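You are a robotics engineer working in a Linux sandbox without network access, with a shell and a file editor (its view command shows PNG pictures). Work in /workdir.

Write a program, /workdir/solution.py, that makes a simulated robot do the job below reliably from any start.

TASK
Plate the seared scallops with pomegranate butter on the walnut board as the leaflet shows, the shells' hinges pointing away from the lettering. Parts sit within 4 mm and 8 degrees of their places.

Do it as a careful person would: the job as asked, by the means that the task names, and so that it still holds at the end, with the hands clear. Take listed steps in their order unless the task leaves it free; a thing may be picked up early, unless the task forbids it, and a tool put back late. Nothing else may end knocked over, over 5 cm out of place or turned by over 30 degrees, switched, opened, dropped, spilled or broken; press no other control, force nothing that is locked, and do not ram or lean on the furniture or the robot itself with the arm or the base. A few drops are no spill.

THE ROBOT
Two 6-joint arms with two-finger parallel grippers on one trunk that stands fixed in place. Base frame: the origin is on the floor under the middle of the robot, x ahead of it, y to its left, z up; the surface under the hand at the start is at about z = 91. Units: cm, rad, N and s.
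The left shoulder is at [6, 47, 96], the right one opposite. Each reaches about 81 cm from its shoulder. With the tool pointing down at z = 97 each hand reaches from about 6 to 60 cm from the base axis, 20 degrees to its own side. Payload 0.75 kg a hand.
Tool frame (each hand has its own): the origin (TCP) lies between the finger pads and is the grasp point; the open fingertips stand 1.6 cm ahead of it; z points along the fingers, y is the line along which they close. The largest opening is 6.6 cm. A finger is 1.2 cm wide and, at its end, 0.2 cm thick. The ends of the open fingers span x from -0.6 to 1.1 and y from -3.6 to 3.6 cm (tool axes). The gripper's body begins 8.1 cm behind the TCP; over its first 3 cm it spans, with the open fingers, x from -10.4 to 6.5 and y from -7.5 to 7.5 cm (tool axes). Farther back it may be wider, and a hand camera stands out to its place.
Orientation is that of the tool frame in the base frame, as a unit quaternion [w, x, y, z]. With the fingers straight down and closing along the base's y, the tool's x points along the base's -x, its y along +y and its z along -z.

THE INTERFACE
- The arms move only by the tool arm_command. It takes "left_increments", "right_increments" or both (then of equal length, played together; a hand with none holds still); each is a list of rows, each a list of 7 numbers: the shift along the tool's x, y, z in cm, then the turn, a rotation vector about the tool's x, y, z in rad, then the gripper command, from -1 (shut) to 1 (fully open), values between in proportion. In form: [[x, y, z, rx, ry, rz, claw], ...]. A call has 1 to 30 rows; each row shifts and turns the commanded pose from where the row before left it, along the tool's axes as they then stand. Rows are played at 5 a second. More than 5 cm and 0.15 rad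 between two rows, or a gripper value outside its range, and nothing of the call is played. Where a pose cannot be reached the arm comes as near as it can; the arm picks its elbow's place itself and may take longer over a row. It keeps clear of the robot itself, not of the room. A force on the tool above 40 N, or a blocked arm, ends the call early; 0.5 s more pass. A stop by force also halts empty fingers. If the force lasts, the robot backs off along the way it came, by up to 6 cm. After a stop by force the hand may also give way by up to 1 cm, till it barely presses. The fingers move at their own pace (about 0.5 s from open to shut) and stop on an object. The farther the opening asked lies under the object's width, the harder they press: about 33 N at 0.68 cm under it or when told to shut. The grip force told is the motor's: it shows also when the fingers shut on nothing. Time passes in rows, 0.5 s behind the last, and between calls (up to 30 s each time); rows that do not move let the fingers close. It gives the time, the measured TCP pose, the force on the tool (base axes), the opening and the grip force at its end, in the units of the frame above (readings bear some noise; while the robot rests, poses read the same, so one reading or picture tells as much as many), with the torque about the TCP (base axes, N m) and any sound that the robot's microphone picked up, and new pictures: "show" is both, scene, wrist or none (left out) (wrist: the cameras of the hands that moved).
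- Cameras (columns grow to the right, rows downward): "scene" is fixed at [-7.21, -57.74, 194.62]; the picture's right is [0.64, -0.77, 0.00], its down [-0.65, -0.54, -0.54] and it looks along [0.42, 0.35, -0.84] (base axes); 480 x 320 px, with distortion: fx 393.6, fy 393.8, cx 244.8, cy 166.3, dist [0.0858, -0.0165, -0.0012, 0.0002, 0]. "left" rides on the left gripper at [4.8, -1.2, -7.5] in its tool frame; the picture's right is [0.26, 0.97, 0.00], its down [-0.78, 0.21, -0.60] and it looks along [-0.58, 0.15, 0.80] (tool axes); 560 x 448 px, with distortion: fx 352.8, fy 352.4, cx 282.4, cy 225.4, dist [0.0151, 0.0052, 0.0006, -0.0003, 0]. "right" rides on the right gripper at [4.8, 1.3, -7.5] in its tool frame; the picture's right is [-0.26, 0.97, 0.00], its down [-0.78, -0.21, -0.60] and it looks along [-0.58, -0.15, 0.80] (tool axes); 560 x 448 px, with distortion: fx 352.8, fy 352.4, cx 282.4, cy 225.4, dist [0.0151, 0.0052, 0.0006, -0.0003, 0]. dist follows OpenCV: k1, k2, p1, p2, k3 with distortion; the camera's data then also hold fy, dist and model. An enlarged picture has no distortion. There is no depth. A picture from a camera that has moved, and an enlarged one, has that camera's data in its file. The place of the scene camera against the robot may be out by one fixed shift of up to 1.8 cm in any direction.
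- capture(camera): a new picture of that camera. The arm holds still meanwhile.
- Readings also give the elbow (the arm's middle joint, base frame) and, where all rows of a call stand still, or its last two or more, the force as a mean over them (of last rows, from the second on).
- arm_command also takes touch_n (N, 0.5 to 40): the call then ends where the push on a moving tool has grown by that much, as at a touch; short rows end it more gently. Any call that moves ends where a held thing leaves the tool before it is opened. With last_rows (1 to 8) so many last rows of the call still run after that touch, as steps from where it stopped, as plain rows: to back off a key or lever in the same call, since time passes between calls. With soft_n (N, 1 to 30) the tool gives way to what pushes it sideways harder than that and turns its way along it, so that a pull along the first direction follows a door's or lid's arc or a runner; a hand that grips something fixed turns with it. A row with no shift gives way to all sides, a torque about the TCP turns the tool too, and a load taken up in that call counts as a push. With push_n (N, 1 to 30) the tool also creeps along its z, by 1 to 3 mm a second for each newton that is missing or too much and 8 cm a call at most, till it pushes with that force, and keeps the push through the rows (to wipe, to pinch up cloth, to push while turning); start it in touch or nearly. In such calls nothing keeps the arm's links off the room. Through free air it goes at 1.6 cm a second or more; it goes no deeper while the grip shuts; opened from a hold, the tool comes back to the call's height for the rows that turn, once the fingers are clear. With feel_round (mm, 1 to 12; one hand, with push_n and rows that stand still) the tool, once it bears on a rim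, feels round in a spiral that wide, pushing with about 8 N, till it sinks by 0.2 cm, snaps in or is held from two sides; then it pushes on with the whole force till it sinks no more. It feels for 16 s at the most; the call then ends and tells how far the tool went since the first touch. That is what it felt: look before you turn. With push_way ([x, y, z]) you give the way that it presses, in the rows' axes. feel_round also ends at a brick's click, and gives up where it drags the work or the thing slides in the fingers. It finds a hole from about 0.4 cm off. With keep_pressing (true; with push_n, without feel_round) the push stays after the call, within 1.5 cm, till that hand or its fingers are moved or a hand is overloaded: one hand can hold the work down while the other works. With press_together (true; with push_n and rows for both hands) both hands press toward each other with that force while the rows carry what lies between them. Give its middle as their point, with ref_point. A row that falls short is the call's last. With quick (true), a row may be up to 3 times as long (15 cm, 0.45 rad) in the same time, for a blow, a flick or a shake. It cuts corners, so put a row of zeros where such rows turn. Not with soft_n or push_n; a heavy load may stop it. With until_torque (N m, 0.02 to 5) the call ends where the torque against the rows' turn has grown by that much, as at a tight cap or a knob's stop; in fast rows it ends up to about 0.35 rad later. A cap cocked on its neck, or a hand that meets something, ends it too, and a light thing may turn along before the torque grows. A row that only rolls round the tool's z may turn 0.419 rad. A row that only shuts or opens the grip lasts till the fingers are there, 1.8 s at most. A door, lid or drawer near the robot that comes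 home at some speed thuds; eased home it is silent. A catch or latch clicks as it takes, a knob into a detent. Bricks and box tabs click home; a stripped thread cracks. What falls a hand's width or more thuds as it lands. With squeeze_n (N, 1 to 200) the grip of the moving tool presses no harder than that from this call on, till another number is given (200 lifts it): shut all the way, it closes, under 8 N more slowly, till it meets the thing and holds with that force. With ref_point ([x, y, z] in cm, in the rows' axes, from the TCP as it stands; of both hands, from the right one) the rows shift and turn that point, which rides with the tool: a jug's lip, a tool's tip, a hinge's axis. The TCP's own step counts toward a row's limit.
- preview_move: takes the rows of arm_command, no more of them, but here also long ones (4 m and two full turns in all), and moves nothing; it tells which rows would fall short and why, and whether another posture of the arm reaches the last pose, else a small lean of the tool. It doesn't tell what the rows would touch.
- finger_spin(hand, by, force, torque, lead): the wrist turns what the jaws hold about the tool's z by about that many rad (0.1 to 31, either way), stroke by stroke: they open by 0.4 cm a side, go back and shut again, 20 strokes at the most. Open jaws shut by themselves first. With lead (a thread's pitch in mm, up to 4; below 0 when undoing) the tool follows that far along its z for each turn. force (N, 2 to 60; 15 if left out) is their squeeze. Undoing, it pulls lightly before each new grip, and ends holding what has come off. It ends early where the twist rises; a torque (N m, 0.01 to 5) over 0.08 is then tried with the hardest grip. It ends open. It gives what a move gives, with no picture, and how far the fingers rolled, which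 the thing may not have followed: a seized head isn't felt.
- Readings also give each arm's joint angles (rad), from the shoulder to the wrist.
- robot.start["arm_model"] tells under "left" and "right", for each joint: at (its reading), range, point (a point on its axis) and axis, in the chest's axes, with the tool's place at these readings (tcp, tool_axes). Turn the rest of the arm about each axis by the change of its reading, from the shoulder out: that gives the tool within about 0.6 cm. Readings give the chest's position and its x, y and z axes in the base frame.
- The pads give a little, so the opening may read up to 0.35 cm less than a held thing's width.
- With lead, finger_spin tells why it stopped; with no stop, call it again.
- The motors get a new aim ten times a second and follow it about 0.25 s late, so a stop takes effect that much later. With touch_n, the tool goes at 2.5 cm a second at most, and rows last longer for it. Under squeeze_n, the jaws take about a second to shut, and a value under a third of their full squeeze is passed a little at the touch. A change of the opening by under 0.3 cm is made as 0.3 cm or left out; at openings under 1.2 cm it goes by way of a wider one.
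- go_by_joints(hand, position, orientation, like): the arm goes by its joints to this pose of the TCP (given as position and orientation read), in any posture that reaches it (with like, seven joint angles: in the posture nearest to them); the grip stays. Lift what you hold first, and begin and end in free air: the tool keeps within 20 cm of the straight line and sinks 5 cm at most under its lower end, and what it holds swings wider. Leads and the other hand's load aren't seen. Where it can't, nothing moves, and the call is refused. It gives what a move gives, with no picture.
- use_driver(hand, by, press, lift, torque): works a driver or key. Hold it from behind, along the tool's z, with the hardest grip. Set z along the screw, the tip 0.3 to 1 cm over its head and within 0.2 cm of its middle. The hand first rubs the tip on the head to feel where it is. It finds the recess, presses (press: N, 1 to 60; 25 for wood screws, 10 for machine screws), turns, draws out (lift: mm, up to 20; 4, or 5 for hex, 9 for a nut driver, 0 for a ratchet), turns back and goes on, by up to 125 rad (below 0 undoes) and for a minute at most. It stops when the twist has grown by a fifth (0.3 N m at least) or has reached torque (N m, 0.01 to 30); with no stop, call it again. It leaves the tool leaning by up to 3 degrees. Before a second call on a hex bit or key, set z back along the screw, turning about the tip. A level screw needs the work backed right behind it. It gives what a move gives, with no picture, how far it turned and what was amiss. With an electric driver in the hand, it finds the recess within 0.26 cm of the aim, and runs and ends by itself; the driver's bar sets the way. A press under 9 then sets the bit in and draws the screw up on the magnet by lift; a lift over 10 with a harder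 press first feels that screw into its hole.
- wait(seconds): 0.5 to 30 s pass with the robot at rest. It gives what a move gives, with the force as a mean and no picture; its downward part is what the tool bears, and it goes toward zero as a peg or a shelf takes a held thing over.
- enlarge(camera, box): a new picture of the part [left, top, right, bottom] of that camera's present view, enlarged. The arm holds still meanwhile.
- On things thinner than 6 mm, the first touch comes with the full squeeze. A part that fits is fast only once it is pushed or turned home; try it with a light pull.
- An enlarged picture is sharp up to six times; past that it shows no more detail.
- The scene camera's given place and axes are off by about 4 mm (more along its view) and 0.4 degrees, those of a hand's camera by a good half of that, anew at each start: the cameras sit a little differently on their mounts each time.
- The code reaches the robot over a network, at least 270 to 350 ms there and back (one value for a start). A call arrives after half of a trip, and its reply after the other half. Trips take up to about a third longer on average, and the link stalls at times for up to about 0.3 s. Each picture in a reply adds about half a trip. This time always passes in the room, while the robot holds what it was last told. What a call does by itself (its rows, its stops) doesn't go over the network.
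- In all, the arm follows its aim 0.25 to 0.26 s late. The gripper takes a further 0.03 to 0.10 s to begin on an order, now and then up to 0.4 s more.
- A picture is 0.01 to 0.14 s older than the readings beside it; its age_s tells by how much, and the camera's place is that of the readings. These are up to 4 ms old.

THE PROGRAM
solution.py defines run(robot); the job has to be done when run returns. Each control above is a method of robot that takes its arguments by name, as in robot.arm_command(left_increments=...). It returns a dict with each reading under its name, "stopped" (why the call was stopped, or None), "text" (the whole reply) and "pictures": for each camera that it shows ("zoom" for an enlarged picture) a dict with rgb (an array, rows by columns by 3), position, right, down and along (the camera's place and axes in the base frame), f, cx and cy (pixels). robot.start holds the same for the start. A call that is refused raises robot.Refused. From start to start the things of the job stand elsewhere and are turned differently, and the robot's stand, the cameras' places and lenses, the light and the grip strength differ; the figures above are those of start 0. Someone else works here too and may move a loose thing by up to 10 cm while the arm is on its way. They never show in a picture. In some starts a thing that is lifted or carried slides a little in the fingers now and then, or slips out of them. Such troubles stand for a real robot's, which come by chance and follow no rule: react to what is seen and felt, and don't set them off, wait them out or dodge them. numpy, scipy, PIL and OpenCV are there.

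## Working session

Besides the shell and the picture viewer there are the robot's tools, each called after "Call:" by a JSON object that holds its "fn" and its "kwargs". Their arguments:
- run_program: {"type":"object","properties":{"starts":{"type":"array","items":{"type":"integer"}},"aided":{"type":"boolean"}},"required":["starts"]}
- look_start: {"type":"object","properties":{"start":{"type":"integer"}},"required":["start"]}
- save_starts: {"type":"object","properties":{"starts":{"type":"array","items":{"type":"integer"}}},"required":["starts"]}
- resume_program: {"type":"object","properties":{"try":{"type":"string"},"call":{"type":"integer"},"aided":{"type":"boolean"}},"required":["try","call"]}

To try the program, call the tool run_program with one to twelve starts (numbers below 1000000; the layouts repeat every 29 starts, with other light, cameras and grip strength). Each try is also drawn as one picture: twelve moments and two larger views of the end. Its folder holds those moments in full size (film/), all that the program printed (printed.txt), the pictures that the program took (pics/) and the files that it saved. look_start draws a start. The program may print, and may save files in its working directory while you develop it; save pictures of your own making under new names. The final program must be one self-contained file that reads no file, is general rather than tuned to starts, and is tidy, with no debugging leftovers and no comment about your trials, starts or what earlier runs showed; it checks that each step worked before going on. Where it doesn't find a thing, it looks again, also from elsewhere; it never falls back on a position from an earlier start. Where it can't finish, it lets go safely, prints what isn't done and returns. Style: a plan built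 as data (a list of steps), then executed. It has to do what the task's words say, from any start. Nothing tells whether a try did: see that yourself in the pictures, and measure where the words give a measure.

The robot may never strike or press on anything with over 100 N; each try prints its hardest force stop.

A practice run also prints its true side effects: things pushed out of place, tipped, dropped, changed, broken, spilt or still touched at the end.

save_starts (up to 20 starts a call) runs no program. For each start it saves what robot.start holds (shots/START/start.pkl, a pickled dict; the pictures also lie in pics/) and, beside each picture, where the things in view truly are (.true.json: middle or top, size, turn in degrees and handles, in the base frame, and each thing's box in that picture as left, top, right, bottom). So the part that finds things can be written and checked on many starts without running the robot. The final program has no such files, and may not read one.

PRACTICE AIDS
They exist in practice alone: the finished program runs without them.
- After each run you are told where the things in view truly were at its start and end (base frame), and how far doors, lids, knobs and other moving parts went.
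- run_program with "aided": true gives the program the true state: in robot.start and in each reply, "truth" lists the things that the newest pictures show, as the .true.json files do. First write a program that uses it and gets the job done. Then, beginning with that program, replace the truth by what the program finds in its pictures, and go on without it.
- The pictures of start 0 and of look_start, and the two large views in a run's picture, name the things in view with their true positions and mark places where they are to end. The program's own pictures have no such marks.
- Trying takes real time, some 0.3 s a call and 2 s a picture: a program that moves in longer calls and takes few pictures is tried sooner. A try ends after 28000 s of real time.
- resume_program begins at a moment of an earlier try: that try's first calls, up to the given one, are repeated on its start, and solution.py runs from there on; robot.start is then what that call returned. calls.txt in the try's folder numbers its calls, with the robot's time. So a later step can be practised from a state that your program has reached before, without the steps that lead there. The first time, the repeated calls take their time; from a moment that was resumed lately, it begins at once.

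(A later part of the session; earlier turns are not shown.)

```bash
cd /workdir && cut -c1-170 runs/018_start1/printed.txt | grep -v "inspect board" | awk '/carry scallop/{p=1} /carry jelly/{p=0} p' | grep -v "TRUE.* shell off" | head -150
```

```text
[165] carry scallop left cost 0.5 last at [30.3 26.2 94.2] span 36 h -45 t 0 -> at [42.9 25.4 96.3] span 47 h -45 t 0
    fit44 aim scallop at [30.15 26.4  91.4 ] d [0.1 0.  0. ] r [-0.  0. -0.] tilt 0.0 share 0.84 n 51 like 0.85
[175]   sink: miss before 0.5 at height 6.9; err [-0.3 -0.   0.4]
[176] fingers 0 -> 3.72 4.7
    fit45 feel_for scallop at [30.51 26.18 95.11] d [ 1.5 -0.2  1.3] r [ 0.1 -0.3  0. ] tilt 6.4 share 0.61 n 33 like 0.82
    fit46 feel_for scallop at [30.38 26.56 95.39] d [0.2 3.7 4.1] r [11.1 -1.9 -0. ] tilt 9.7 share 0.73 n 26 like 0.81
    fit47 feel_for scallop at [42.71 25.46 94.72] d [-1.3 -0.2 -0.6] r [-0.3  0.1 -0. ] tilt 1.8 share 0.72 n 32 like 0.86
    fit48 feel_for scallop at [42.83 25.25 94.66] d [-0.1 -2.2 -1.2] r [-6.5 -3.2 -0. ] tilt 8.7 share 0.85 n 33 like 0.86
    fit49 aim shell at [42.73 25.52 92.41] d [ 0.  -0.1  0.7] r [ 0.  -0.2 -0.4] tilt 0.2 share 0.98 n 57 like 0.91
[184]   sink: miss before 0.2 at height 5.1; err [0.4 0.  0.9]
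    fit51 inspect scallop at [42.76 25.38 93.39] d [-0.1 -1.6 -1.5] r [-3.  -0.1  0. ] tilt 3.5 share 0.82 n 111 like 0.86
    fit52 inspect shell at [42.7  25.54 92.49] d [-0.2  0.1  1.5] r [ 0.2  0.3 -0.2] tilt 0.4 share 0.96 n 198 like 0.91
[191] seen shell 1 shell [ 1.1 -0.   1.4] tilt 0.0 yaw -1.0
[191] seen shell 1 scallop [ 0.8  0.4 -0.7] tilt 0.0 
  TRUE shell 1 scallop off mm [ 1.  -1.3] foot/top [2.5 5.1] yaw -4.0 tilt 0
[191] carry scallop left cost 0.5 last at [30.4 18.9 94.2] span 41 h -54 t 0 -> at [42.9 16.7 96.3] span 51 h -45 t 0
    fit53 aim scallop at [30.18 19.18 91.39] d [-0.4 -0.1 -0. ] r [ 0.1 -0.  -0. ] tilt 0.1 share 0.67 n 51 like 0.83
[201]   sink: miss before 0.6 at height 6.2; err [ 0.1 -0.2  0.2]
[202] fingers 0 -> 3.72 4.6
    fit54 feel_for scallop at [30.26 19.06 94.92] d [-0.3  0.4  0.3] r [ 0.2 -0.2  0. ] tilt 5.0 share 0.48 n 31 like 0.82
    fit55 feel_for scallop at [29.24 19.19 95.07] d [-10.5   1.6   1.8] r [ 2.6 27.6  0. ] tilt 24.2 share 0.47 n 30 like 0.89
    fit56 feel_for scallop at [42.88 16.78 94.69] d [ 0.8 -0.1 -0.6] r [ 0.7  0.2 -0. ] tilt 1.2 share 0.82 n 34 like 0.85
    fit57 feel_for scallop at [42.83 16.9  94.68] d [ 0.3  1.1 -0.7] r [6.3 3.5 0. ] tilt 5.8 share 0.97 n 31 like 0.87
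    fit58 aim shell at [42.75 16.93 92.42] d [0.5 0.3 0.8] r [ 0.  -0.3 -0.7] tilt 0.3 share 1.00 n 50 like 0.97
[214]   sink: miss before 0.5 at height 2.6; err [0.3 0.5 0.3]
    fit60 inspect scallop at [42.67 16.95 93.42] d [-1.  -0.1 -0.7] r [0.8 0.5 0. ] tilt 1.9 share 0.67 n 100 like 0.88
    fit61 inspect shell at [42.73 16.94 92.49] d [0.3 0.4 1.5] r [ 0.4  0.6 -0.5] tilt 0.7 share 0.98 n 203 like 0.88
[220] seen shell 2 shell [-0.1  0.7  1.4] tilt 0.0 yaw -0.5
[220] seen shell 2 scallop [ 0.3 -0.2 -0.4] tilt 0.0 
  TRUE shell 2 scallop off mm [-0.2 -0.8] foot/top [2.5 5.1] yaw 80.0 tilt 0
[220] carry scallop left cost 0.5 last at [30.3 11.9 94.4] span 42 h -53 t 12 -> at [42.7  8.1 96.4] span 53 h -54 t 12
    fit62 aim scallop at [30.14 12.06 91.4 ] d [-1.3  1.   0.1] r [-0.  0.  0.] tilt 0.0 share 0.76 n 50 like 0.65
[230]   sink: miss before 0.5 at height 6.4; err [ 0.1  0.3 -1.6]
[231] fingers 0 -> 3.67 4.2
    fit63 feel_for scallop at [30.33 11.77 94.98] d [ 1.6 -0.5  0.1] r [-0.3  0.1  0. ] tilt 4.7 share 0.56 n 27 like 0.57
    fit64 feel_for scallop at [30.17 11.12 94.34] d [ 0.  -7.  -6.2] r [-19.8   4.3  -0. ] tilt 23.6 share 0.41 n 39 like 0.59
    fit65 feel_for scallop at [42.61  8.   94.75] d [-0.5 -0.8 -0.4] r [-0.3  0.   0. ] tilt 1.9 share 0.54 n 26 like 0.74
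    fit66 feel_for scallop at [42.85  7.49 94.55] d [ 2.  -5.9 -2.4] r [-13.2  -2.6   0. ] tilt 14.9 share 0.81 n 32 like 0.76
    fit67 aim shell at [42.58  8.1  92.38] d [ 0.  -0.2  0.4] r [ 0.   0.  -2.7] tilt 0.0 share 0.98 n 42 like 0.82
    fit68 feel_for scallop at [42.49  8.11 94.75] d [-0.5  0.8  0.8] r [-0.5 -0.2  0. ] tilt 1.8 share 0.69 n 35 like 0.74
    fit69 feel_for scallop at [42.41  8.17 95.12] d [-1.4  1.5  4.5] r [-5.3 -8.9 -0. ] tilt 11.4 share 0.70 n 46 like 0.66
    fit70 aim shell at [42.59  8.09 92.4 ] d [ 0.1 -0.3  0.6] r [-0.  -0.2 -0.4] tilt 0.2 share 1.00 n 62 like 0.58
[248]   sink: miss before 0.3 at height 2.9; err [ 0.3 -0.4  0.9]
    fit72 inspect scallop at [42.65  8.14 93.39] d [ 0.6 -0.4 -0. ] r [-8.3 -5.6  0. ] tilt 10.7 share 0.84 n 113 like 0.73
    fit73 inspect shell at [42.58  8.14 92.5 ] d [0.  0.2 1.6] r [ 0.7  0.4 -0.1] tilt 0.8 share 0.97 n 210 like 0.78
[255] seen shell 3 shell [ 0.2 -0.9  1.4] tilt 0.0 yaw 2.8
[255] seen shell 3 scallop [-3.4 -2.  -1. ] tilt 0.0 
  TRUE shell 3 scallop off mm [-2.4 -2.3] foot/top [2.5 5.1] yaw 140.0 tilt 0
[255] carry scallop left cost 0.2 last at [42.5  8.4 96.3] span 52 h -54 t 12 -> at [42.7  8.1 96.4] span 53 h -45 t 12
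    fit74 aim scallop at [42.51  8.35 93.38] d [ 0.7 -1.2  0.2] r [-0.1  0.   0. ] tilt 0.1 share 0.76 n 49 like 0.73
[268]   sink: miss before 0.7 at height 5.9; err [1.  0.5 0.8]
[269] fingers 0 -> 3.67 3.6
    fit75 feel_for scallop at [42.82  8.23 96.36] d [ 4.1 -1.1  1. ] r [-0.2 -0.2  0. ] tilt 3.1 share 0.54 n 26 like 0.67
    fit76 feel_for scallop at [42.79  8.5  96.72] d [3.8 1.6 4.7] r [ -2.1 -12.6   0. ] tilt 14.9 share 0.78 n 36 like 0.74
    fit77 feel_for scallop at [42.59  8.15 94.9 ] d [-0.4  0.8  0.9] r [-0.2 -0.1  0. ] tilt 1.6 share 0.61 n 28 like 0.82
    fit78 feel_for scallop at [42.75  7.83 94.93] d [ 1.2 -2.4  1.2] r [-13.1 -13.2   0. ] tilt 19.9 share 0.72 n 47 like 0.84
    fit79 aim shell at [42.6   8.1  92.49] d [ 0.1 -0.2 -0.1] r [-0.   0.   0.2] tilt 0.0 share 0.95 n 44 like 0.75
[279]   sink: miss before 0.2 at height 4.8; err [ 0.5 -0.2  0.7]
    fit81 inspect scallop at [42.48  8.1  93.38] d [-1.1 -0.9  0.6] r [-3.4 -4.8 -0. ] tilt 5.9 share 0.79 n 114 like 0.84
    fit82 inspect shell at [42.58  8.15 92.49] d [-0.2  0.4 -0.1] r [ 0.5  0.4 -0.1] tilt 0.6 share 0.99 n 218 like 0.78
[286] seen shell 3 shell [ 0.3 -0.7  1.3] tilt 0.0 yaw 2.7
[286] seen shell 3 scallop [-0.6 -3.2 -0.9] tilt 0.0 
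  TRUE shell 3 scallop off mm [-0.3 -3.3] foot/top [2.5 5.1] yaw 148.0 tilt 0
[286] carry scallop left cost 0.2 last at [42.4  8.1 96.4] span 52 h -54 t 12 -> at [42.7  8.1 96.4] span 53 h -54 t 12
    fit83 aim scallop at [42.39  8.13 93.37] d [ 0.8 -0.9  0.1] r [-0. -0.  0.] tilt 0.0 share 0.84 n 50 like 0.72
[296]   sink: miss before 1.2 at height 5.5; err [ 0.9  0.2 -1.2]
[297] fingers 0 -> 3.78 2.4
    fit84 feel_for scallop at [42.68  7.87 96.6 ] d [ 3.9 -1.8  1.2] r [-0.1 -0.5  0. ] tilt 3.4 share 0.44 n 27 like 0.67
    fit85 feel_for scallop at [42.48  7.99 95.83] d [ 1.8 -0.6 -6.5] r [-1.7  3.6 -0. ] tilt 4.3 share 0.38 n 40 like 0.74
    fit86 feel_for scallop at [42.51  8.15 94.65] d [-1.   0.7  0.4] r [-0.2 -0.2 -0. ] tilt 1.5 share 0.57 n 28 like 0.81
    fit87 feel_for scallop at [42.61  7.83 94.67] d [ 0.  -2.4  0.5] r [-13.2  -6.1  -0. ] tilt 15.7 share 0.78 n 36 like 0.84
    fit88 aim shell at [42.57  8.11 92.49] d [-0.3 -0.3 -0. ] r [ 0.   0.1 -0.1] tilt 0.1 share 1.00 n 49 like 0.58
[312]   sink: miss before 0.5 at height 2.0; err [-0.5  0.6  1.5]
    fit90 inspect scallop at [42.46  8.16 93.43] d [-1.1 -0.  -1.9] r [-5.1 -3.3  0. ] tilt 6.7 share 0.80 n 109 like 0.72
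    fit91 inspect shell at [42.57  8.16 92.51] d [-0.2  0.3  0.2] r [0.7 0.5 0. ] tilt 0.8 share 0.99 n 206 like 0.82
[319] seen shell 3 shell [ 0.3 -0.8  1.5] tilt 0.0 yaw 2.7
[319] seen shell 3 scallop [-2.  -3.1 -0.5] tilt 0.0 
  TRUE shell 3 scallop off mm [-1.3 -3.3] foot/top [2.5 5.1] yaw 149.0 tilt 0
[319] carry scallop left cost 0.2 last at [42.4  8.3 96.4] span 52 h -53 t 12 -> at [42.7  8.1 96.4] span 53 h -54 t 12
    fit92 aim scallop at [42.42  8.24 93.4 ] d [ 0.9 -1.2 -0.1] r [-0. -0.  0.] tilt 0.0 share 0.84 n 50 like 0.73
[328]   sink: miss before 0.6 at height 7.2; err [ 0.1 -0.   0.4]
[329] fingers 0 -> 3.78 2.3
    fit93 feel_for scallop at [42.76  8.12 96.44] d [ 2.9 -1.9  1.2] r [-0.1 -0.5 -0. ] tilt 3.4 share 0.48 n 29 like 0.67
    fit94 feel_for scallop at [42.78  8.37 96.96] d [3.1 0.6 6.4] r [ -8.9 -20.7   0. ] tilt 25.4 share 0.63 n 46 like 0.67
    fit95 feel_for scallop at [42.43  8.13 94.83] d [-1.3  1.   0.7] r [-0.4 -0.2  0. ] tilt 1.9 share 0.53 n 30 like 0.78
    fit96 feel_for scallop at [42.61  8.12 95.13] d [0.5 0.9 3.7] r [-11.2 -19.2   0. ] tilt 23.6 share 0.64 n 47 like 0.73
    fit97 aim shell at [42.56  8.11 92.49] d [-0.2 -0.3 -0.1] r [ 0.   0.1 -0.3] tilt 0.1 share 0.98 n 47 like 0.78
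[341]   sink: miss before 0.5 at height 4.0; err [ 1.  -1.2  0.4]
    fit99 inspect scallop at [42.68  7.89 93.44] d [-0.6 -1.5 -0.5] r [-7.5 -5.1 -0. ] tilt 10.1 share 0.80 n 110 like 0.73
    fit100 inspect shell at [42.58  8.14 92.53] d [-0.1  0.   0.2] r [ 0.2  0.1 -0.1] tilt 0.2 share 0.98 n 202 like 0.84
[348] seen shell 3 shell [-0.1 -1.   1.6] tilt 0.0 yaw 2.6
[348] seen shell 3 scallop [-0.5 -1.6 -0.5] tilt 0.0 
  TRUE shell 3 scallop off mm [ 0.6 -2.2] foot/top [2.5 5.1] yaw 148.0 tilt 0
[348] carry butter pat left cost 2.2 last at [ 26.2 -12.3  93.4] span 54 h -99 t 21 -> at [42.7 25.6 98.2] span 40 h -27 t 22
    fit101 aim butter pat at [ 27.01 -12.5   91.52] d [-0.6 -0.2 -0.1] r [0.1 0.1 0. ] tilt 24.3 share 0.66 n 73 like 0.90
[360]   sink: miss before 0.8 at height 7.5; err [-0.4  0.8  1.1]
[361] fingers 0 -> 2.24 4.6
    fit102 feel_for butter pat at [ 26.82 -12.94  94.39] d [ 1.  -1.8 -0.1] r [1.4 0.8 0. ] tilt 23.8 share 0.85 n 47 like 0.71
    fit103 feel_for butter pat at [ 26.79 -12.85  94.43] d [ 0.6 -0.9  0.4] r [4.2 1.8 0. ] tilt 22.6 share 0.91 n 47 like 0.75
    fit104 feel_for butter pat at [42.65 25.51 97.51] d [-0.7 -0.1  0.6] r [-0.1  0.5 -0. ] tilt 2.0 share 0.81 n 47 like 0.78
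    fit105 feel_for butter pat at [42.46 25.58 97.65] d [-2.7  0.6  2.1] r [-0.6  3.3  0. ] tilt 2.5 share 0.89 n 46 like 0.82
    fit106 aim scallop at [42.83 25.49 93.44] d [ 0.8 -0.2 -0.1] r [ 0. -0.  0.] tilt 0.0 share 0.97 n 30 like 0.85
[372]   sink: miss before 0.5 at height 4.1; err [-0.4 -0.5  0.5]
    fit108 inspect butter pat at [42.45 25.51 96.18] d [-2.3 -0.3  2. ] r [-5.  -0.5  0. ] tilt 5.0 share 0.80 n 154 like 1.00
    fit109 inspect shell at [42.7  25.53 92.51] d [-0.1  0.   0.2] r [0.1 0.7 0. ] tilt 0.7 share 0.99 n 191 like 0.96
    fit110 inspect scallop at [42.71 25.51 93.46] d [-0.4  0.   0.1] r [-0. -0.  0.] tilt 0.0 share 0.69 n 86 like 0.81
[378] seen shell 1 shell [ 0.9 -0.2  1.4] tilt 0.0 yaw -1.0
[378] seen shell 1 scallop [ 0.6 -0.2 -0.1] tilt 0.0 
[378] seen shell 1 butter pat [-0.3 -2.7  1.1] tilt 0.0 
  TRUE shell 1 scallop off mm [ 1.  -1.3] foot/top [2.5 5.1] yaw -4.0 tilt 0
  TRUE shell 1 pat off mm [ 0.1 -4.3] foot/top [5.1 6.3] yaw 180.0 tilt 0
[378] carry butter pat left cost 1.8 last at [25.2  4.7 92.9] span 45 h -63 t 12 -> at [42.8 16.8 98.1] span 48 h -36 t 12
    fit111 aim butter pat at [25.15  4.91 90.9 ] d [-0.   1.   0.3] r [ 0.  0. -0.] tilt 0.0 share 0.70 n 77 like 0.98
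[385]   sink: miss before 0.5 at height 6.7; err [-0.8  0.4 -0.9]
[386] fingers 0 -> 2.22 4.0
    fit112 feel_for butter pat at [25.25  4.72 94.28] d [ 0.4 -0.5  0.2] r [ 0.4  0.4 -0. ] tilt 3.4 share 0.81 n 42 like 0.96
    fit113 feel_for butter pat at [25.19  4.8  94.67] d [-0.2  0.4  4. ] r [-23.1 -18.5   0. ] tilt 33.3 share 0.88 n 51 like 0.68
    fit114 feel_for butter pat at [42.54 16.85 97.43] d [-0.7  0.1  0.6] r [-0.2 -1.   0. ] tilt 2.7 share 0.79 n 43 like 0.94
    fit115 feel_for butter pat at [42.54 16.88 97.47] d [-0.7  0.3  1. ] r [-0.8 -4.3  0. ] tilt 6.0 share 0.93 n 43 like 0.94
    fit116 aim scallop at [42.71 16.85 93.45] d [ 0.1 -0.4 -0. ] r [ 0. -0. -0.] tilt 0.0 share 0.72 n 25 like 0.87
[402]   sink: miss before 0.7 at height 3.7; err [ 1.1  0.3 -0.6]
    fit118 inspect butter pat at [42.63 16.78 96.17] d [-1.7 -1.6  2. ] r [-3.5  1.6  0. ] tilt 3.7 share 0.82 n 154 like 1.00
    fit119 inspect shell at [42.74 16.96 92.54] d [-0.1  0.3  0.5] r [0.9 0.5 0.2] tilt 1.0 share 0.98 n 195 like 0.83
    fit120 inspect scallop at [42.65 16.84 93.44] d [-0.5 -0.5 -0.1] r [ 0. -0.  0.] tilt 0.0 share 0.81 n 73 like 0.77
[408] seen shell 2 shell [0.  0.7 1.7] tilt 0.0 yaw -0.3
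[408] seen shell 2 scallop [ 0.9 -0.8 -0.3] tilt 0.0 
[408] seen shell 2 butter pat [ 0.4 -0.3  1. ] tilt 0.0 
  TRUE shell 2 scallop off mm [-0.2 -0.8] foot/top [2.5 5.1] yaw 80.0 tilt 0
  TRUE shell 2 pat off mm [ 0.8 -1.8] foot/top [5.1 6.3] yaw 62.0 tilt 0
[408] carry butter pat right cost 4.1 last at [ 29.  -18.4  93.1] span 28 h 27 t 38 -> at [42.4  7.9 98.1] span 56 h 62 t 38
    fit121 aim butter pat at [ 29.79 -18.13  91.02] d [4.4 0.8 0.1] r [-0.   0.1  0. ] tilt 0.1 share 0.81 n 77 like 0.86
[420]   sink: miss before 0.8 at height 5.6; err [ 0.5 -0.2 -1.3]
[421] fingers 0 -> 2.24 3.7
    fit122 feel_for butter pat at [ 30.04 -17.91  94.76] d [ 1.3 -0.2  0.2] r [-0.2  0.3  0. ] tilt 5.1 share 0.98 n 46 like 0.81
    fit123 feel_for butter pat at [ 30.04 -17.91  94.75] d [ 1.3 -0.2  0.2] r [-0.4  0.3 -0. ] tilt 4.9 share 0.98 n 46 like 0.82
    fit124 feel_for butter pat at [42.66  8.15 97.29] d [-0.2 -0.4 -0. ] r [ 0.3 -0.3 -0. ] tilt 1.4 share 0.93 n 46 like 0.94
    fit125 feel_for butter pat at [42.72  8.23 97.24] d [ 0.4  0.4 -0.4] r [ 1.5 -1.2 -0. ] tilt 2.9 share 0.98 n 46 like 0.93
    fit126 aim scallop at [42.38  7.83 93.43] d [-0.8 -3.5 -0.3] r [-0.  0.  0.] tilt 0.0 share 0.38 n 37 like 0.84
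[432]   sink: miss before 0.2 at height 4.0; err [-0.9 -0.4  0.7]
    fit128 inspect butter pat at [42.21  7.85 96.21] d [-2.1 -1.8 -0.3] r [-5.2 -0.1  0. ] tilt 5.2 share 0.73 n 154 like 0.99
    fit129 inspect shell at [42.58  8.14 92.51] d [-0.   0.1 -0.2] r [0.5 0.2 0. ] tilt 0.5 share 0.99 n 214 like 0.89
    fit130 inspect scallop at [42.5   8.14 93.44] d [ 0.3 -0.4 -0.2] r [-0.  0.  0.] tilt 0.0 share 0.71 n 80 like 0.92
[440] seen shell 3 shell [ 0.5 -0.9  1.4] tilt 0.0 yaw 2.6
[440] seen shell 3 scallop [ 0.1 -1.4 -0.3] tilt 0.0 
[440] seen shell 3 butter pat [ 2.3 -3.8  1.3] tilt 0.0 
  TRUE shell 3 pat off mm [ 2.7 -4.2] foot/top [5.1 6.3] yaw 262.0 tilt 0
  TRUE shell 3 scallop off mm [ 0.6 -2.2] foot/top [2.5 5.1] yaw 148.0 tilt 0
[440] carry butter pat left cost 1.8 last at [42.3  7.9 98.2] span 53 h -45 t 12 -> at [42.7  8.1 98.1] span 53 h -36 t 12
    fit131 aim butter pat at [42.14  7.96 96.22] d [-0.7  0.3  0.2] r [-0.1 -0.1  0. ] tilt 0.1 share 0.69 n 77 like 0.99
[448]   sink: miss before 0.5 at height 6.8; err [0.2 0.5 0.6]
```

View /workdir/start0/pics/000_scene.png

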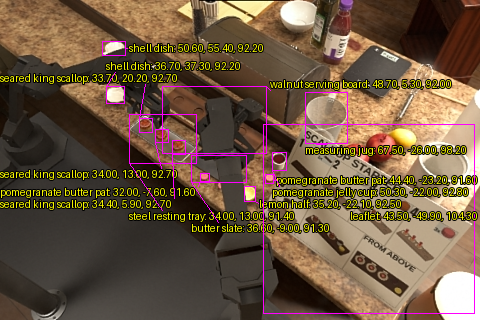

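```bash
cd /workdir; ls; wc -l src/*.py; cat src/70_cook.py
```

```text
__pycache__
ba2.py
dev
devlib.py
e1.py
e2.py
e3.py
e4.py
errm.py
fric.py
fric2.py
fric3.py
fric4.py
grid.py
mk.sh
mont.py
pics
runs
sfm.py
shots
solution.py
src
start0
truth.py
view
  181 src/10_geometry.py
  135 src/20_views.py
  119 src/30_calibrate.py
  198 src/35_things.py
  215 src/40_finding.py
  133 src/50_arm.py
  237 src/60_planning.py
  484 src/70_cook.py
 1702 total


# ---------------------------------------------------------------- the job

@dataclass(frozen=True)
class Step:
    """Bring a thing of some kind to a site of the board, onto the thing that is there."""
    kind: Kind
    site: str
    onto: Kind


PLAN = ([Step(SHELL, site, BOARD) for site in SHELL_SITES]
        + [Step(SCALLOP, site, SHELL) for site in SHELL_SITES]
        + [Step(PAT, site, SCALLOP) for site in SHELL_SITES]
        + [Step(CUP, "jelly cup", BOARD), Step(LEMON, "lemon half", BOARD)])

# Poses as x, y, z, heading, tilt. They differ much in the wrist's angles, which the calibration needs.
SURVEY = {"left": [(30, 2, 110, -75, 22), (37, 7, 109, -45, 14), (28, 14, 112, -15, 0), (40, 22, 109, -15, 0),
                   (27, 30, 112, 5, -8), (40, 36, 110, 40, -10), (26, 44, 112, -10, -10), (39, 48, 110, -70, -12),
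                   (27, 58, 112, 10, -10), (40, 62, 110, -20, -14), (34, 56, 110, 80, 5), (42, 50, 110, 0, -20)],
          "right": [(20, -32, 114, 5, -5), (23, -20, 113, -15, -5), (24, -22, 112, 80, 0), (26, -8, 112, 10, 0),
                    (30, -6, 109, -70, 0), (34, -9, 109, -35, 0), (30, 2, 109, 55, 18), (36, -5, 109, 20, 12),
                    (22, -3, 110, -5, 0), (28, -10, 111, -100, -5)]}
PARK = {"left": (24, 52, 115, 10, 0), "right": (16, -38, 116, 30, 0)}
LIKELY = {LEAFLET: 0.8, BOARD: 0.3, TRAY: 0.3, SLATE: 0.3, SHELL: 0.45, SCALLOP: 0.35, PAT: 0.38, CUP: 0.35, LEMON: 0.33}
STACK = {BOARD: 0.0, SHELL: BOWL_FLOOR, SCALLOP: BOWL_FLOOR + SCALLOP.height}
SETTLED = np.array([0.4, 0.4, 0.06, 0.01, 0.01, 0.1])
FIXED = np.array([0.15, 0.15, 0.02, 0.001, 0.001, 0.003])
IN_HAND = np.array([0.3, 0.3, 0.12, 0.04, 0.04, 0.04])
SLIPPED = np.array([0.6, 0.6, 0.6, 0.25, 0.25, 0.1])
CLOSE, WIDE = (0.45, 0.25, 0.15, 0.1), (0.9, 0.6, 0.3, 0.15, 0.1)
STRAY = np.radians(0.6)
AIMED_AT, ALLOWED = (0.28, np.radians(5.5)), (0.38, np.radians(7.5))
TRIES = 10


class Lost(Trouble):
    """A thing is not where it was."""

    def __init__(self, thing):
        super().__init__(f"the {thing.kind.name} is not where it was")
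        self.thing = thing


def joints_at(hand, x, y, z, heading, tilt):
    return joints_for(hand, pose((x, y, z), pointing(heading, tilt)))


class Cook:
    def __init__(self, robot):
        self.arms = {hand: Arm(robot, hand) for hand in HANDS}
        self.eyes = {hand: arm.eye for hand, arm in self.arms.items()}
        self.room = Room()
        self.planner = Planner(self.room, self.eyes)
        self.calibrator = Calibrator(self.eyes)
        self.turns = itertools.cycle((0, 15, -15))
        self.unsure = []       # things that have to be looked for before the work goes on
        self.out = None        # the hand that is not parked
        self.held = None       # the tool's pose in the frame of the thing that it holds

    # ------------------------------------------------------------ looking

    def tour(self):
        """Pictures of the whole counter from well above it; each further tour takes them from other angles."""
        self.use(None)
        self.arms["right"].travel(joints_at("right", *PARK["right"]))
        views, turn = [], next(self.turns)
        for hand, arm in self.arms.items():
            arm.opening = OPEN
            for x, y, z, heading, tilt in SURVEY[hand]:
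                q = joints_at(hand, x, y, z, heading + turn, tilt)
                arm.travel(q if self.clearance(arm, q) > 1.9 else joints_at(hand, x, y, z, heading, tilt))
                views.append(arm.look())
            if hand == "right":
                arm.travel(joints_at(hand, *SURVEY[hand][3]))
            arm.travel(joints_at(hand, *PARK[hand]))
        return views

    def get_ready(self):
        """Calibrate the arms and map the counter, with more pictures if the first ones don't suffice."""
        for tours_left in (2, 1, 0):
            try:
                return self.survey(self.calibrate(self.tour()))
            except Trouble:
                if not tours_left:
                    raise

    def calibrate(self, views):
        for hand, eye in self.eyes.items():
            seat_camera(eye, [view for view in views if view.hand == hand])
        for view in views:
            view.settle()
            self.calibrator.add(view, 4.0)
        if self.calibrator.solve([30, 15, 8, 4, 2, 1, 0.5, 0.5, 0.5]) < 0.6:
            raise Trouble("the arms could not be calibrated")
        return views

    def survey(self, views):
        room, chart = self.room, Map()
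        room.things = []
        room.near, far = chart.counter_edges(views)
        allowed = (chart.grid[..., 0] > room.near) & (chart.grid[..., 0] < far)
        for kind in KINDS[1:]:
            count = max(1, sum(step.kind is kind for step in PLAN))
            found = chart.spot(kind, views, TABLE + kind.foot, allowed, room.of(LEAFLET), count)
            room.things += [Thing(kind, T) for score, T in found if score > LIKELY[kind]]
            if kind in (LEAFLET, BOARD) and not room.of(kind):
                raise Trouble(f"the {kind.name} was not found")
            if kind is LEAFLET:
                allowed &= ~chart.inside(room.things[0])
        rail = Thing(RAIL, flat(far, room.things[0].pose[1, 3], TABLE))
        rail.pose = measure(RAIL, rail.pose, views, [1, 1e-3, 1e-3, 1e-5, 1e-5, 0.02], room.things, (1, 0.5, 0.25, 0.15)).pose
        for thing in room.things:
            if thing.kind.edges:
                fit = measure(thing.kind, thing.pose, views, LOOSE if thing.kind is PAT else STANDING, room.others(thing))
                thing.pose = at_rest(thing.kind, fit.pose)
        room.things.append(rail)

    @staticmethod
    def confirm(thing, guess, views, spread, others=()):
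        """The pose of a thing that should be near a guess in close views."""
        fit = measure(thing.kind, guess, views, spread, others, CLOSE)
        alike = max(np.nan_to_num([likeness(thing.kind, fit.pose, view, others) for view in views], nan=1.0), default=1.0)
        outlined, in_sight = fit.share > 0.7, fit.count >= 20
        if (in_sight and fit.share < 0.3) or (alike < 0.3 and not (in_sight and outlined)):
            raise Lost(thing)
        return fit.pose

    def vantage(self, arm, point, distance, taken=()):
        """Joints from which a hand sees a point well, and otherwise than from those already taken."""
        options = []
        for heading, tilt, more in itertools.product(range(0, 360, 20), (-25, -12, 0, 12, 25, 38), (0, 3, 6)):
            R = pointing(heading, tilt)
            T = pose(point - R @ [0, 0, distance + more], R)
            q = arm.eye.calibration.joints(T)
            if reachable(arm.hand, links(arm.hand, q)[2]) and reachable(arm.hand, T):
                eye = apply(T, arm.eye.seat[:3, 3])
                alike = sum(max(0, 1 - np.linalg.norm(eye - view.camera[:3, 3]) / 9) for view in taken)
                options.append((0.3 * np.linalg.norm(q - arm.q) + ((tilt + 12) / 45) ** 2 + 0.08 * more + 3 * alike, q, T))
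        for _, q, T in sorted(options, key=lambda option: option[0]):
            if self.room.travel_gap(arm.hand, T, OPEN) > 1.5:
                return q
        return None

    def look_at(self, point, distance, count):
        """Pictures of a point from several sides."""
        for hand in sorted(HANDS, key=lambda hand: lever(hand, point) - 10 * (hand == self.out)):
            views = []
            for _ in range(count):
                q = self.vantage(self.arms[hand], point, distance, views)
                if q is None:
                    break
                arm = self.use(hand)
                arm.opening = OPEN
                self.move(arm, q)
                views.append(arm.look())
            if views:
                return views
        return []

    def pick_out(self, kind, views, thing=None):
        """Where the views show a thing of some kind that is not known, or else the given one."""
        room, chart = self.room, Map()
        allowed = (chart.grid[..., 0] > room.near) & (chart.grid[..., 0] < room.of(RAIL)[0].pose[0, 3])
        for other in room.of(LEAFLET) + [other for other in room.of(kind) if other is not thing]:
            allowed &= ~chart.inside(other)
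        heights = [kind.foot] + ([] if kind is BOARD else [BOARD.height]) + ([3.3, 5.1] if kind is PAT else [])
        found = [place for z in heights for place in chart.spot(kind, views, TABLE + z, allowed, room.of(LEAFLET), 1)]
        score, T = max(found, key=lambda place: place[0], default=(0, None))
        return T if score > LIKELY[kind] else None

    def size_up(self, thing):
        """Measure from close by a thing whose place is roughly known."""
        kind = thing.kind
        views = self.look_at(apply(thing.pose, [0, 0, kind.height / 2]), 15 if kind is BOARD else 8, 3)
        guesses = [T for T in (thing.pose, self.pick_out(kind, views, thing)) if T is not None]
        fits = [measure(kind, T, views, STANDING if kind is BOARD else LOOSE, self.room.others(thing), WIDE) for T in guesses]
        thing.pose = at_rest(kind, max(fits, key=lambda fit: fit.share).pose)

    def search(self, kind):
        """Look over the whole counter for a thing that is missing."""
        found = self.pick_out(kind, self.tour())
        if found is None:
            raise Trouble(f"a {kind.name} is nowhere to be seen")
        self.room.things.append(Thing(kind, found))
        self.size_up(self.room.things[-1])

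    def find_again(self, thing):
        """Look round its last place for a thing, then over the whole counter; forget it if it does not show."""
        last = flat(*thing.pose[:2, 3], min(thing.pose[2, 3], TABLE + BOARD.height), yaw_of(thing.pose))
        riders = self.room.on_top_of(thing) if thing.kind is BOARD else []
        thing.pose, thing.role = last, None
        found = self.pick_out(thing.kind, self.look_at(last[:3, 3], 15, 3), thing)
        if found is None:
            found = self.pick_out(thing.kind, self.tour(), thing)
        if found is None and thing.kind is BOARD:
            raise Lost(thing)
        if found is None:
            return self.room.things.remove(thing)
        thing.pose = found
        self.size_up(thing)
        for rider in riders:
            rider.pose = thing.pose @ inv(last) @ rider.pose

    # ------------------------------------------------------------ moving

    def use(self, hand):
        """Park the arm that is out, unless it is the one wanted."""
        if self.out not in (None, hand):
            self.move(self.arms[self.out], joints_at(self.out, *PARK[self.out]))
        self.out = hand
        return self.arms.get(hand)

    def clearance(self, arm, q, load=None):
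        return self.room.travel_gap(arm.hand, arm.eye.calibration.tool(q), max(arm.width, arm.opening), load)

    def move(self, arm, goal, load=None):
        """Travel by the first of several ways that is clear."""
        start, home = arm.q, joints_at(arm.hand, *PARK[arm.hand])
        ends = [start - SHOULDER_ONLY * 0.05, goal - SHOULDER_ONLY * 0.05]
        ways = [[goal]] + [[start - SHOULDER_ONLY * a, goal - SHOULDER_ONLY * b, goal]
                           for a, b in ((0.06, 0.06), (0.12, 0.12), (0.2, 0.2), (0.3, 0.3))]
        for rise, pull in itertools.product((0.05, 0.15, 0.3), (0.4, 1.0)):
            ends = [q - SHOULDER_ONLY * rise for q in (start, goal)]
            drawn = [q + pull * (home - q) * [0, 1, 1, 1, 1, 0] for q in ends]
            ways.append([ends[0], *drawn, ends[1], goal])
        wanted = min(1.6, self.clearance(arm, start, load) - 0.1, self.clearance(arm, goal, load) - 0.1)
        best = (-np.inf, None)
        for way in ways:
            path = np.concatenate([np.linspace(a, b, int(np.abs(b - a).max() / 0.025) + 2) for a, b in zip([start] + way, way)])
            fade = np.minimum(*[np.abs(path - end)[:, :5].max(1) for end in (start, goal)]) / 0.12
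            spare = min(self.clearance(arm, q, load) - wanted - (1.6 - wanted) * min(k, 1) for q, k in zip(path, fade))
            best = max(best, (spare, way), key=lambda option: option[0])
            if spare >= 0:
                break
        arm.travel(*best[1])

    def come_down(self, arm, target, point, pause, aim, load=None):
        """Bring a point of the tool over its place in a target pose, which aim(view) mends at the height of a pause.

        Returns the target and the point as they were last aimed.
        """
        for _ in range(3):
            goal, reach = arm.eye.calibration.joints(target), lever(arm.hand, apply(target, point))
            for height in np.arange(pause + 2, 14, 1.0):
                hover = goal - SHOULDER_ONLY * height / reach
                if self.clearance(arm, hover, load) > 1.2:
                    break
            self.move(arm, hover, load)
            arm.close_in(target, point, height - 1, 0.4, STRAY)
            arm.close_in(target, point, pause, 0.25, STRAY)
            arm.rebase(SHOULDER_ONLY * FRICTION)
            target, point = aim(arm.look())
            twist = rotvec(arm.eye.calibration.tool(arm.landing(apply(target, point)[2], point))[:3, :3].T @ target[:3, :3])
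            if arm.miss(target, point) < 0.7 and np.linalg.norm(twist * [1, 1, 0.3]) < np.radians(3):
                return target, point
            arm.lift(height - pause)
        raise Trouble(f"the {arm.hand} hand does not settle on its aim")

    def back_off(self, arm, load=None):
        """Rise by the shoulder until the hand is clear of everything."""
        reach = lever(arm.hand, arm.tool[:3, 3])
        for height in np.arange(3.5, 12, 1.0):
            if self.clearance(arm, arm.q - SHOULDER_ONLY * height / reach, load) > 1.5:
                break
        arm.lift(height)

    # ------------------------------------------------------------ handling

    def reach_for(self, arm, thing, held, point, pause):
        """Bring the tool to a pose in the frame of a thing, which is looked at on the way."""

        def aim(view):
            thing.pose = self.confirm(thing, thing.pose, [view], SETTLED, self.room.others(thing))
            return thing.pose @ held, point

        target, _ = self.come_down(arm, thing.pose @ held, point, pause, aim)
        if arm.miss(target, point) > 0.2:
            arm.close_in(target, point, pause, 0.2)
        arm.close_in(target, point, 0.7, 0.12)
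        arm.sink(apply(target, point)[2], point)

    def draw_out(self, shell):
        hand, T, shift = self.planner.drag(shell)
        arm = self.use(hand)
        arm.set_fingers(NARROW, 20)
        self.reach_for(arm, shell, inv(shell.pose) @ T, TIP, 2.5)
        arm.slide(shift)
        shell.pose = shifted(shell.pose, shift * (1 - BOWL_PLAY / np.linalg.norm(shift)))
        self.back_off(arm)
        self.size_up(shell)

    def feel_for(self, arm, thing, view):
        """Note how a thing lies in the fingers."""
        if not self.holds(arm, thing):
            raise Trouble(f"the {thing.kind.name} has slipped out")
        firm, slipped = (measure(thing.kind, view.tool @ inv(self.held), [view], spread, (), reaches)
                         for spread, reaches in ((IN_HAND, CLOSE), (SLIPPED, WIDE)))
        fit = slipped if slipped.share > firm.share + 0.25 else firm
        if fit.share > 0.4:
            self.held = inv(fit.pose) @ view.tool

    def take(self, thing, leg):
        arm, grip = self.use(leg.hand), GRIPS[thing.kind]
        arm.set_fingers(grip.opening, 20)
        self.reach_for(arm, thing, leg.held, PAD, thing.kind.height - grip.tips + 0.7)
        self.held = inv(thing.pose) @ arm.tool
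        arm.set_fingers(0, grip.force)
        if not self.holds(arm, thing):
            raise Trouble(f"the fingers did not close on the {thing.kind.name}")

    @staticmethod
    def holds(arm, thing):
        return arm.opening == 0 and abs(arm.width - GRIPS[thing.kind].width) < 0.7

    def load(self, thing):
        return apply(inv(self.held), np.concatenate(thing.kind.solids)[::2])

    def put(self, arm, thing, goal, base):
        """Set the held thing down at a goal, which is aimed at anew by the look of its base."""

        def aim(view):
            self.feel_for(arm, thing, view)
            seen = goal
            if base and base.kind.edges:
                others = self.room.others(base) + [Thing(thing.kind, view.tool @ inv(self.held))]
                now = self.confirm(base, base.pose, [view], FIXED if base.kind is BOARD else SETTLED, others)
                if base.kind is not BOARD:
                    seen = shifted(goal, (now[:3, 3] - base.pose[:3, 3]) * [0.5, 0.5, 0])
            return seen @ self.held, inv(self.held)[:3, 3]

        self.back_off(arm, self.load(thing))
        self.feel_for(arm, thing, arm.look())
        target, foot = self.come_down(arm, goal @ self.held, inv(self.held)[:3, 3], 1.3, aim, self.load(thing))
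        arm.close_in(target, foot, 0.85 if base and base.kind is BOARD else 0.5, 0.05)
        arm.sink(goal[2, 3] + 0.08, foot)
        arm.set_fingers(GRIPS[thing.kind].opening, GRIPS[thing.kind].force)

    def carry(self, thing, leg):
        """Take a thing and set it down; if that fails while it is still held, put it back."""
        arm = self.arms[leg.hand]
        self.take(thing, leg)
        thing.role = None
        self.room.things.remove(thing)
        try:
            self.put(arm, thing, leg.goal, leg.base)
        except Trouble:
            if self.holds(arm, thing):
                self.put(arm, thing, thing.pose, None)
            raise
        finally:
            thing.pose = arm.tool @ inv(self.held)
            self.room.things.append(thing)
        self.back_off(arm)
        self.inspect(thing)

    def let_go(self):
        """Free the hand that is out, whatever it was doing."""
        if self.out:
            arm = self.arms[self.out]
            arm.set_fingers(max(arm.opening, min(arm.width + 1.2, OPEN)), 20)
            self.back_off(arm)

    # ------------------------------------------------------------ the steps

    def placed(self, kind, site):
        return next((thing for thing in self.room.of(kind) if kind is BOARD or thing.role == site), None)

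    def undone(self):
        return [step for step in PLAN if not self.placed(step.kind, step.site)]

    def goal(self, step):
        """The place of a step's thing: on its base, midway between the middles of that and of its site."""
        board, base = self.room.of(BOARD)[0], self.placed(step.onto, step.site)
        seat = apply(board.pose, SEATS[step.site]) + UP * STACK[step.onto]
        if base not in (None, board):
            seat[:2] = (seat[:2] + base.pose[:2, 3]) / 2
        return flat(*seat, yaw_of(board.pose))

    def in_place(self, thing, step, limits):
        off = inv(self.goal(step)) @ thing.pose
        turn = max(tilt_of(off), 0 if thing.kind.round else abs(yaw_of(off)))
        return np.linalg.norm(off[:2, 3]) < limits[0] and abs(off[2, 3]) < 0.35 and turn < limits[1]

    def choose(self, step):
        """The loose thing that lies at this step's site, or else suits it best with an eye on the steps to come."""
        loose = [thing for thing in self.room.of(step.kind) if thing.role is None]
        nearest = min(loose, key=lambda thing: apart(thing.pose, self.goal(step)))
        if len(loose) == 1 or apart(nearest.pose, self.goal(step)) < SHELL.radius + step.kind.radius:
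            return nearest
        steps = [s for s in self.undone() if s.kind is step.kind and self.placed(s.onto, s.site)][:len(loose)]
        takes = [self.planner.takes(thing) for thing in loose]
        costs = []
        for s in steps:
            goal, base = self.goal(s), self.placed(s.onto, s.site)
            puts = self.planner.both_hands(s.kind, goal, (base,) if base.kind is SHELL else ())
            legs = [self.planner.join(s.kind, ways, puts, goal, base) for ways in takes]
            costs.append([min(leg.cost, 9) if leg else 9 for leg in legs])
        order = min(itertools.permutations(range(len(loose)), len(steps)), key=lambda o: sum(c[i] for c, i in zip(costs, o)))
        return loose[order[0]]

    def inspect(self, top):
        """Measure a thing, what it lies on and the board, and note what has left its place."""
        room, board = self.room, self.room.of(BOARD)[0]
        views = self.look_at(apply(top.pose, [0, 0, top.kind.height / 2]), 8, 2)
        if top in room.on_top_of(board):
            board.pose = levelled(self.confirm(board, board.pose, views, FIXED, room.others(board)))
        top.pose = at_rest(top.kind, self.confirm(top, top.pose, views, LOOSE * 0.5, room.others(top)))
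        for step in PLAN:
            thing = self.placed(step.kind, step.site)
            if thing and apart(thing.pose, top.pose) < 2:
                if thing is not top:
                    spread = LOOSE * 0.3 if thing.kind is SHELL else SETTLED
                    thing.pose = at_rest(thing.kind, self.confirm(thing, thing.pose, views, spread, room.others(thing)))
                if not self.in_place(thing, step, ALLOWED):
                    thing.role = None

    def advance(self, step, limits):
        """Make one move toward a step's end."""
        if all(thing.role for thing in self.room.of(step.kind)):
            self.search(step.kind)
        thing = self.choose(step)
        riders = self.room.on_top_of(thing)
        if self.in_place(thing, step, limits):
            thing.role, thing.pose[2, 3] = step.site, self.goal(step)[2, 3]
            return
        self.unsure = (riders or [thing])[:1]
        if riders:
            self.carry(riders[0], self.planner.aside(riders[0]))
        elif self.planner.hemmed_in(thing):
            self.draw_out(thing)
        else:
            self.carry(thing, self.planner.route(thing, self.goal(step), self.placed(step.onto, step.site)))
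        self.unsure = []

    def persist(self, action, *arguments):
        """Do something once all is known to be where it is thought; after a mishap, get ready for another try."""
        try:
            while self.unsure:
                self.find_again(self.unsure[-1])
                self.unsure.pop()
            action(*arguments)
        except Trouble as trouble:
            print(f"Trying again: {trouble}.")
            if isinstance(trouble, Lost) and trouble.thing not in self.unsure:
                self.unsure.append(trouble.thing)
            self.let_go()

    def work(self):
        """Go on with the first step that is not done, until none is left."""
        tries = Counter()
        while self.undone():
            step = self.undone()[0]
            tries[step] += 1
            if tries[step] > TRIES:
                raise Trouble(f"the {step.kind.name} does not get to its place")
            self.persist(self.advance, step, AIMED_AT if tries[step] < TRIES // 2 else ALLOWED)

    def review(self):
        """Look at the top of each site once more."""
        for step in {step.site: step for step in PLAN}.values():
            thing = self.placed(step.kind, step.site)
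            if thing:
                self.persist(self.inspect, thing)
        self.persist(self.use, None)


def run(robot):
    cook = Cook(robot)
    try:
        cook.get_ready()
        for _ in range(3):
            cook.work()
            cook.review()
            if not cook.undone():
                break
    except (Trouble, robot.Refused) as trouble:
        print(f"Stopping: {trouble}.")
        with suppress(Trouble, robot.Refused):
            cook.let_go()
            cook.use(None)
    for step in cook.undone():
        print(f"Not done: the {step.kind.name} at the place of {step.site}.")
```

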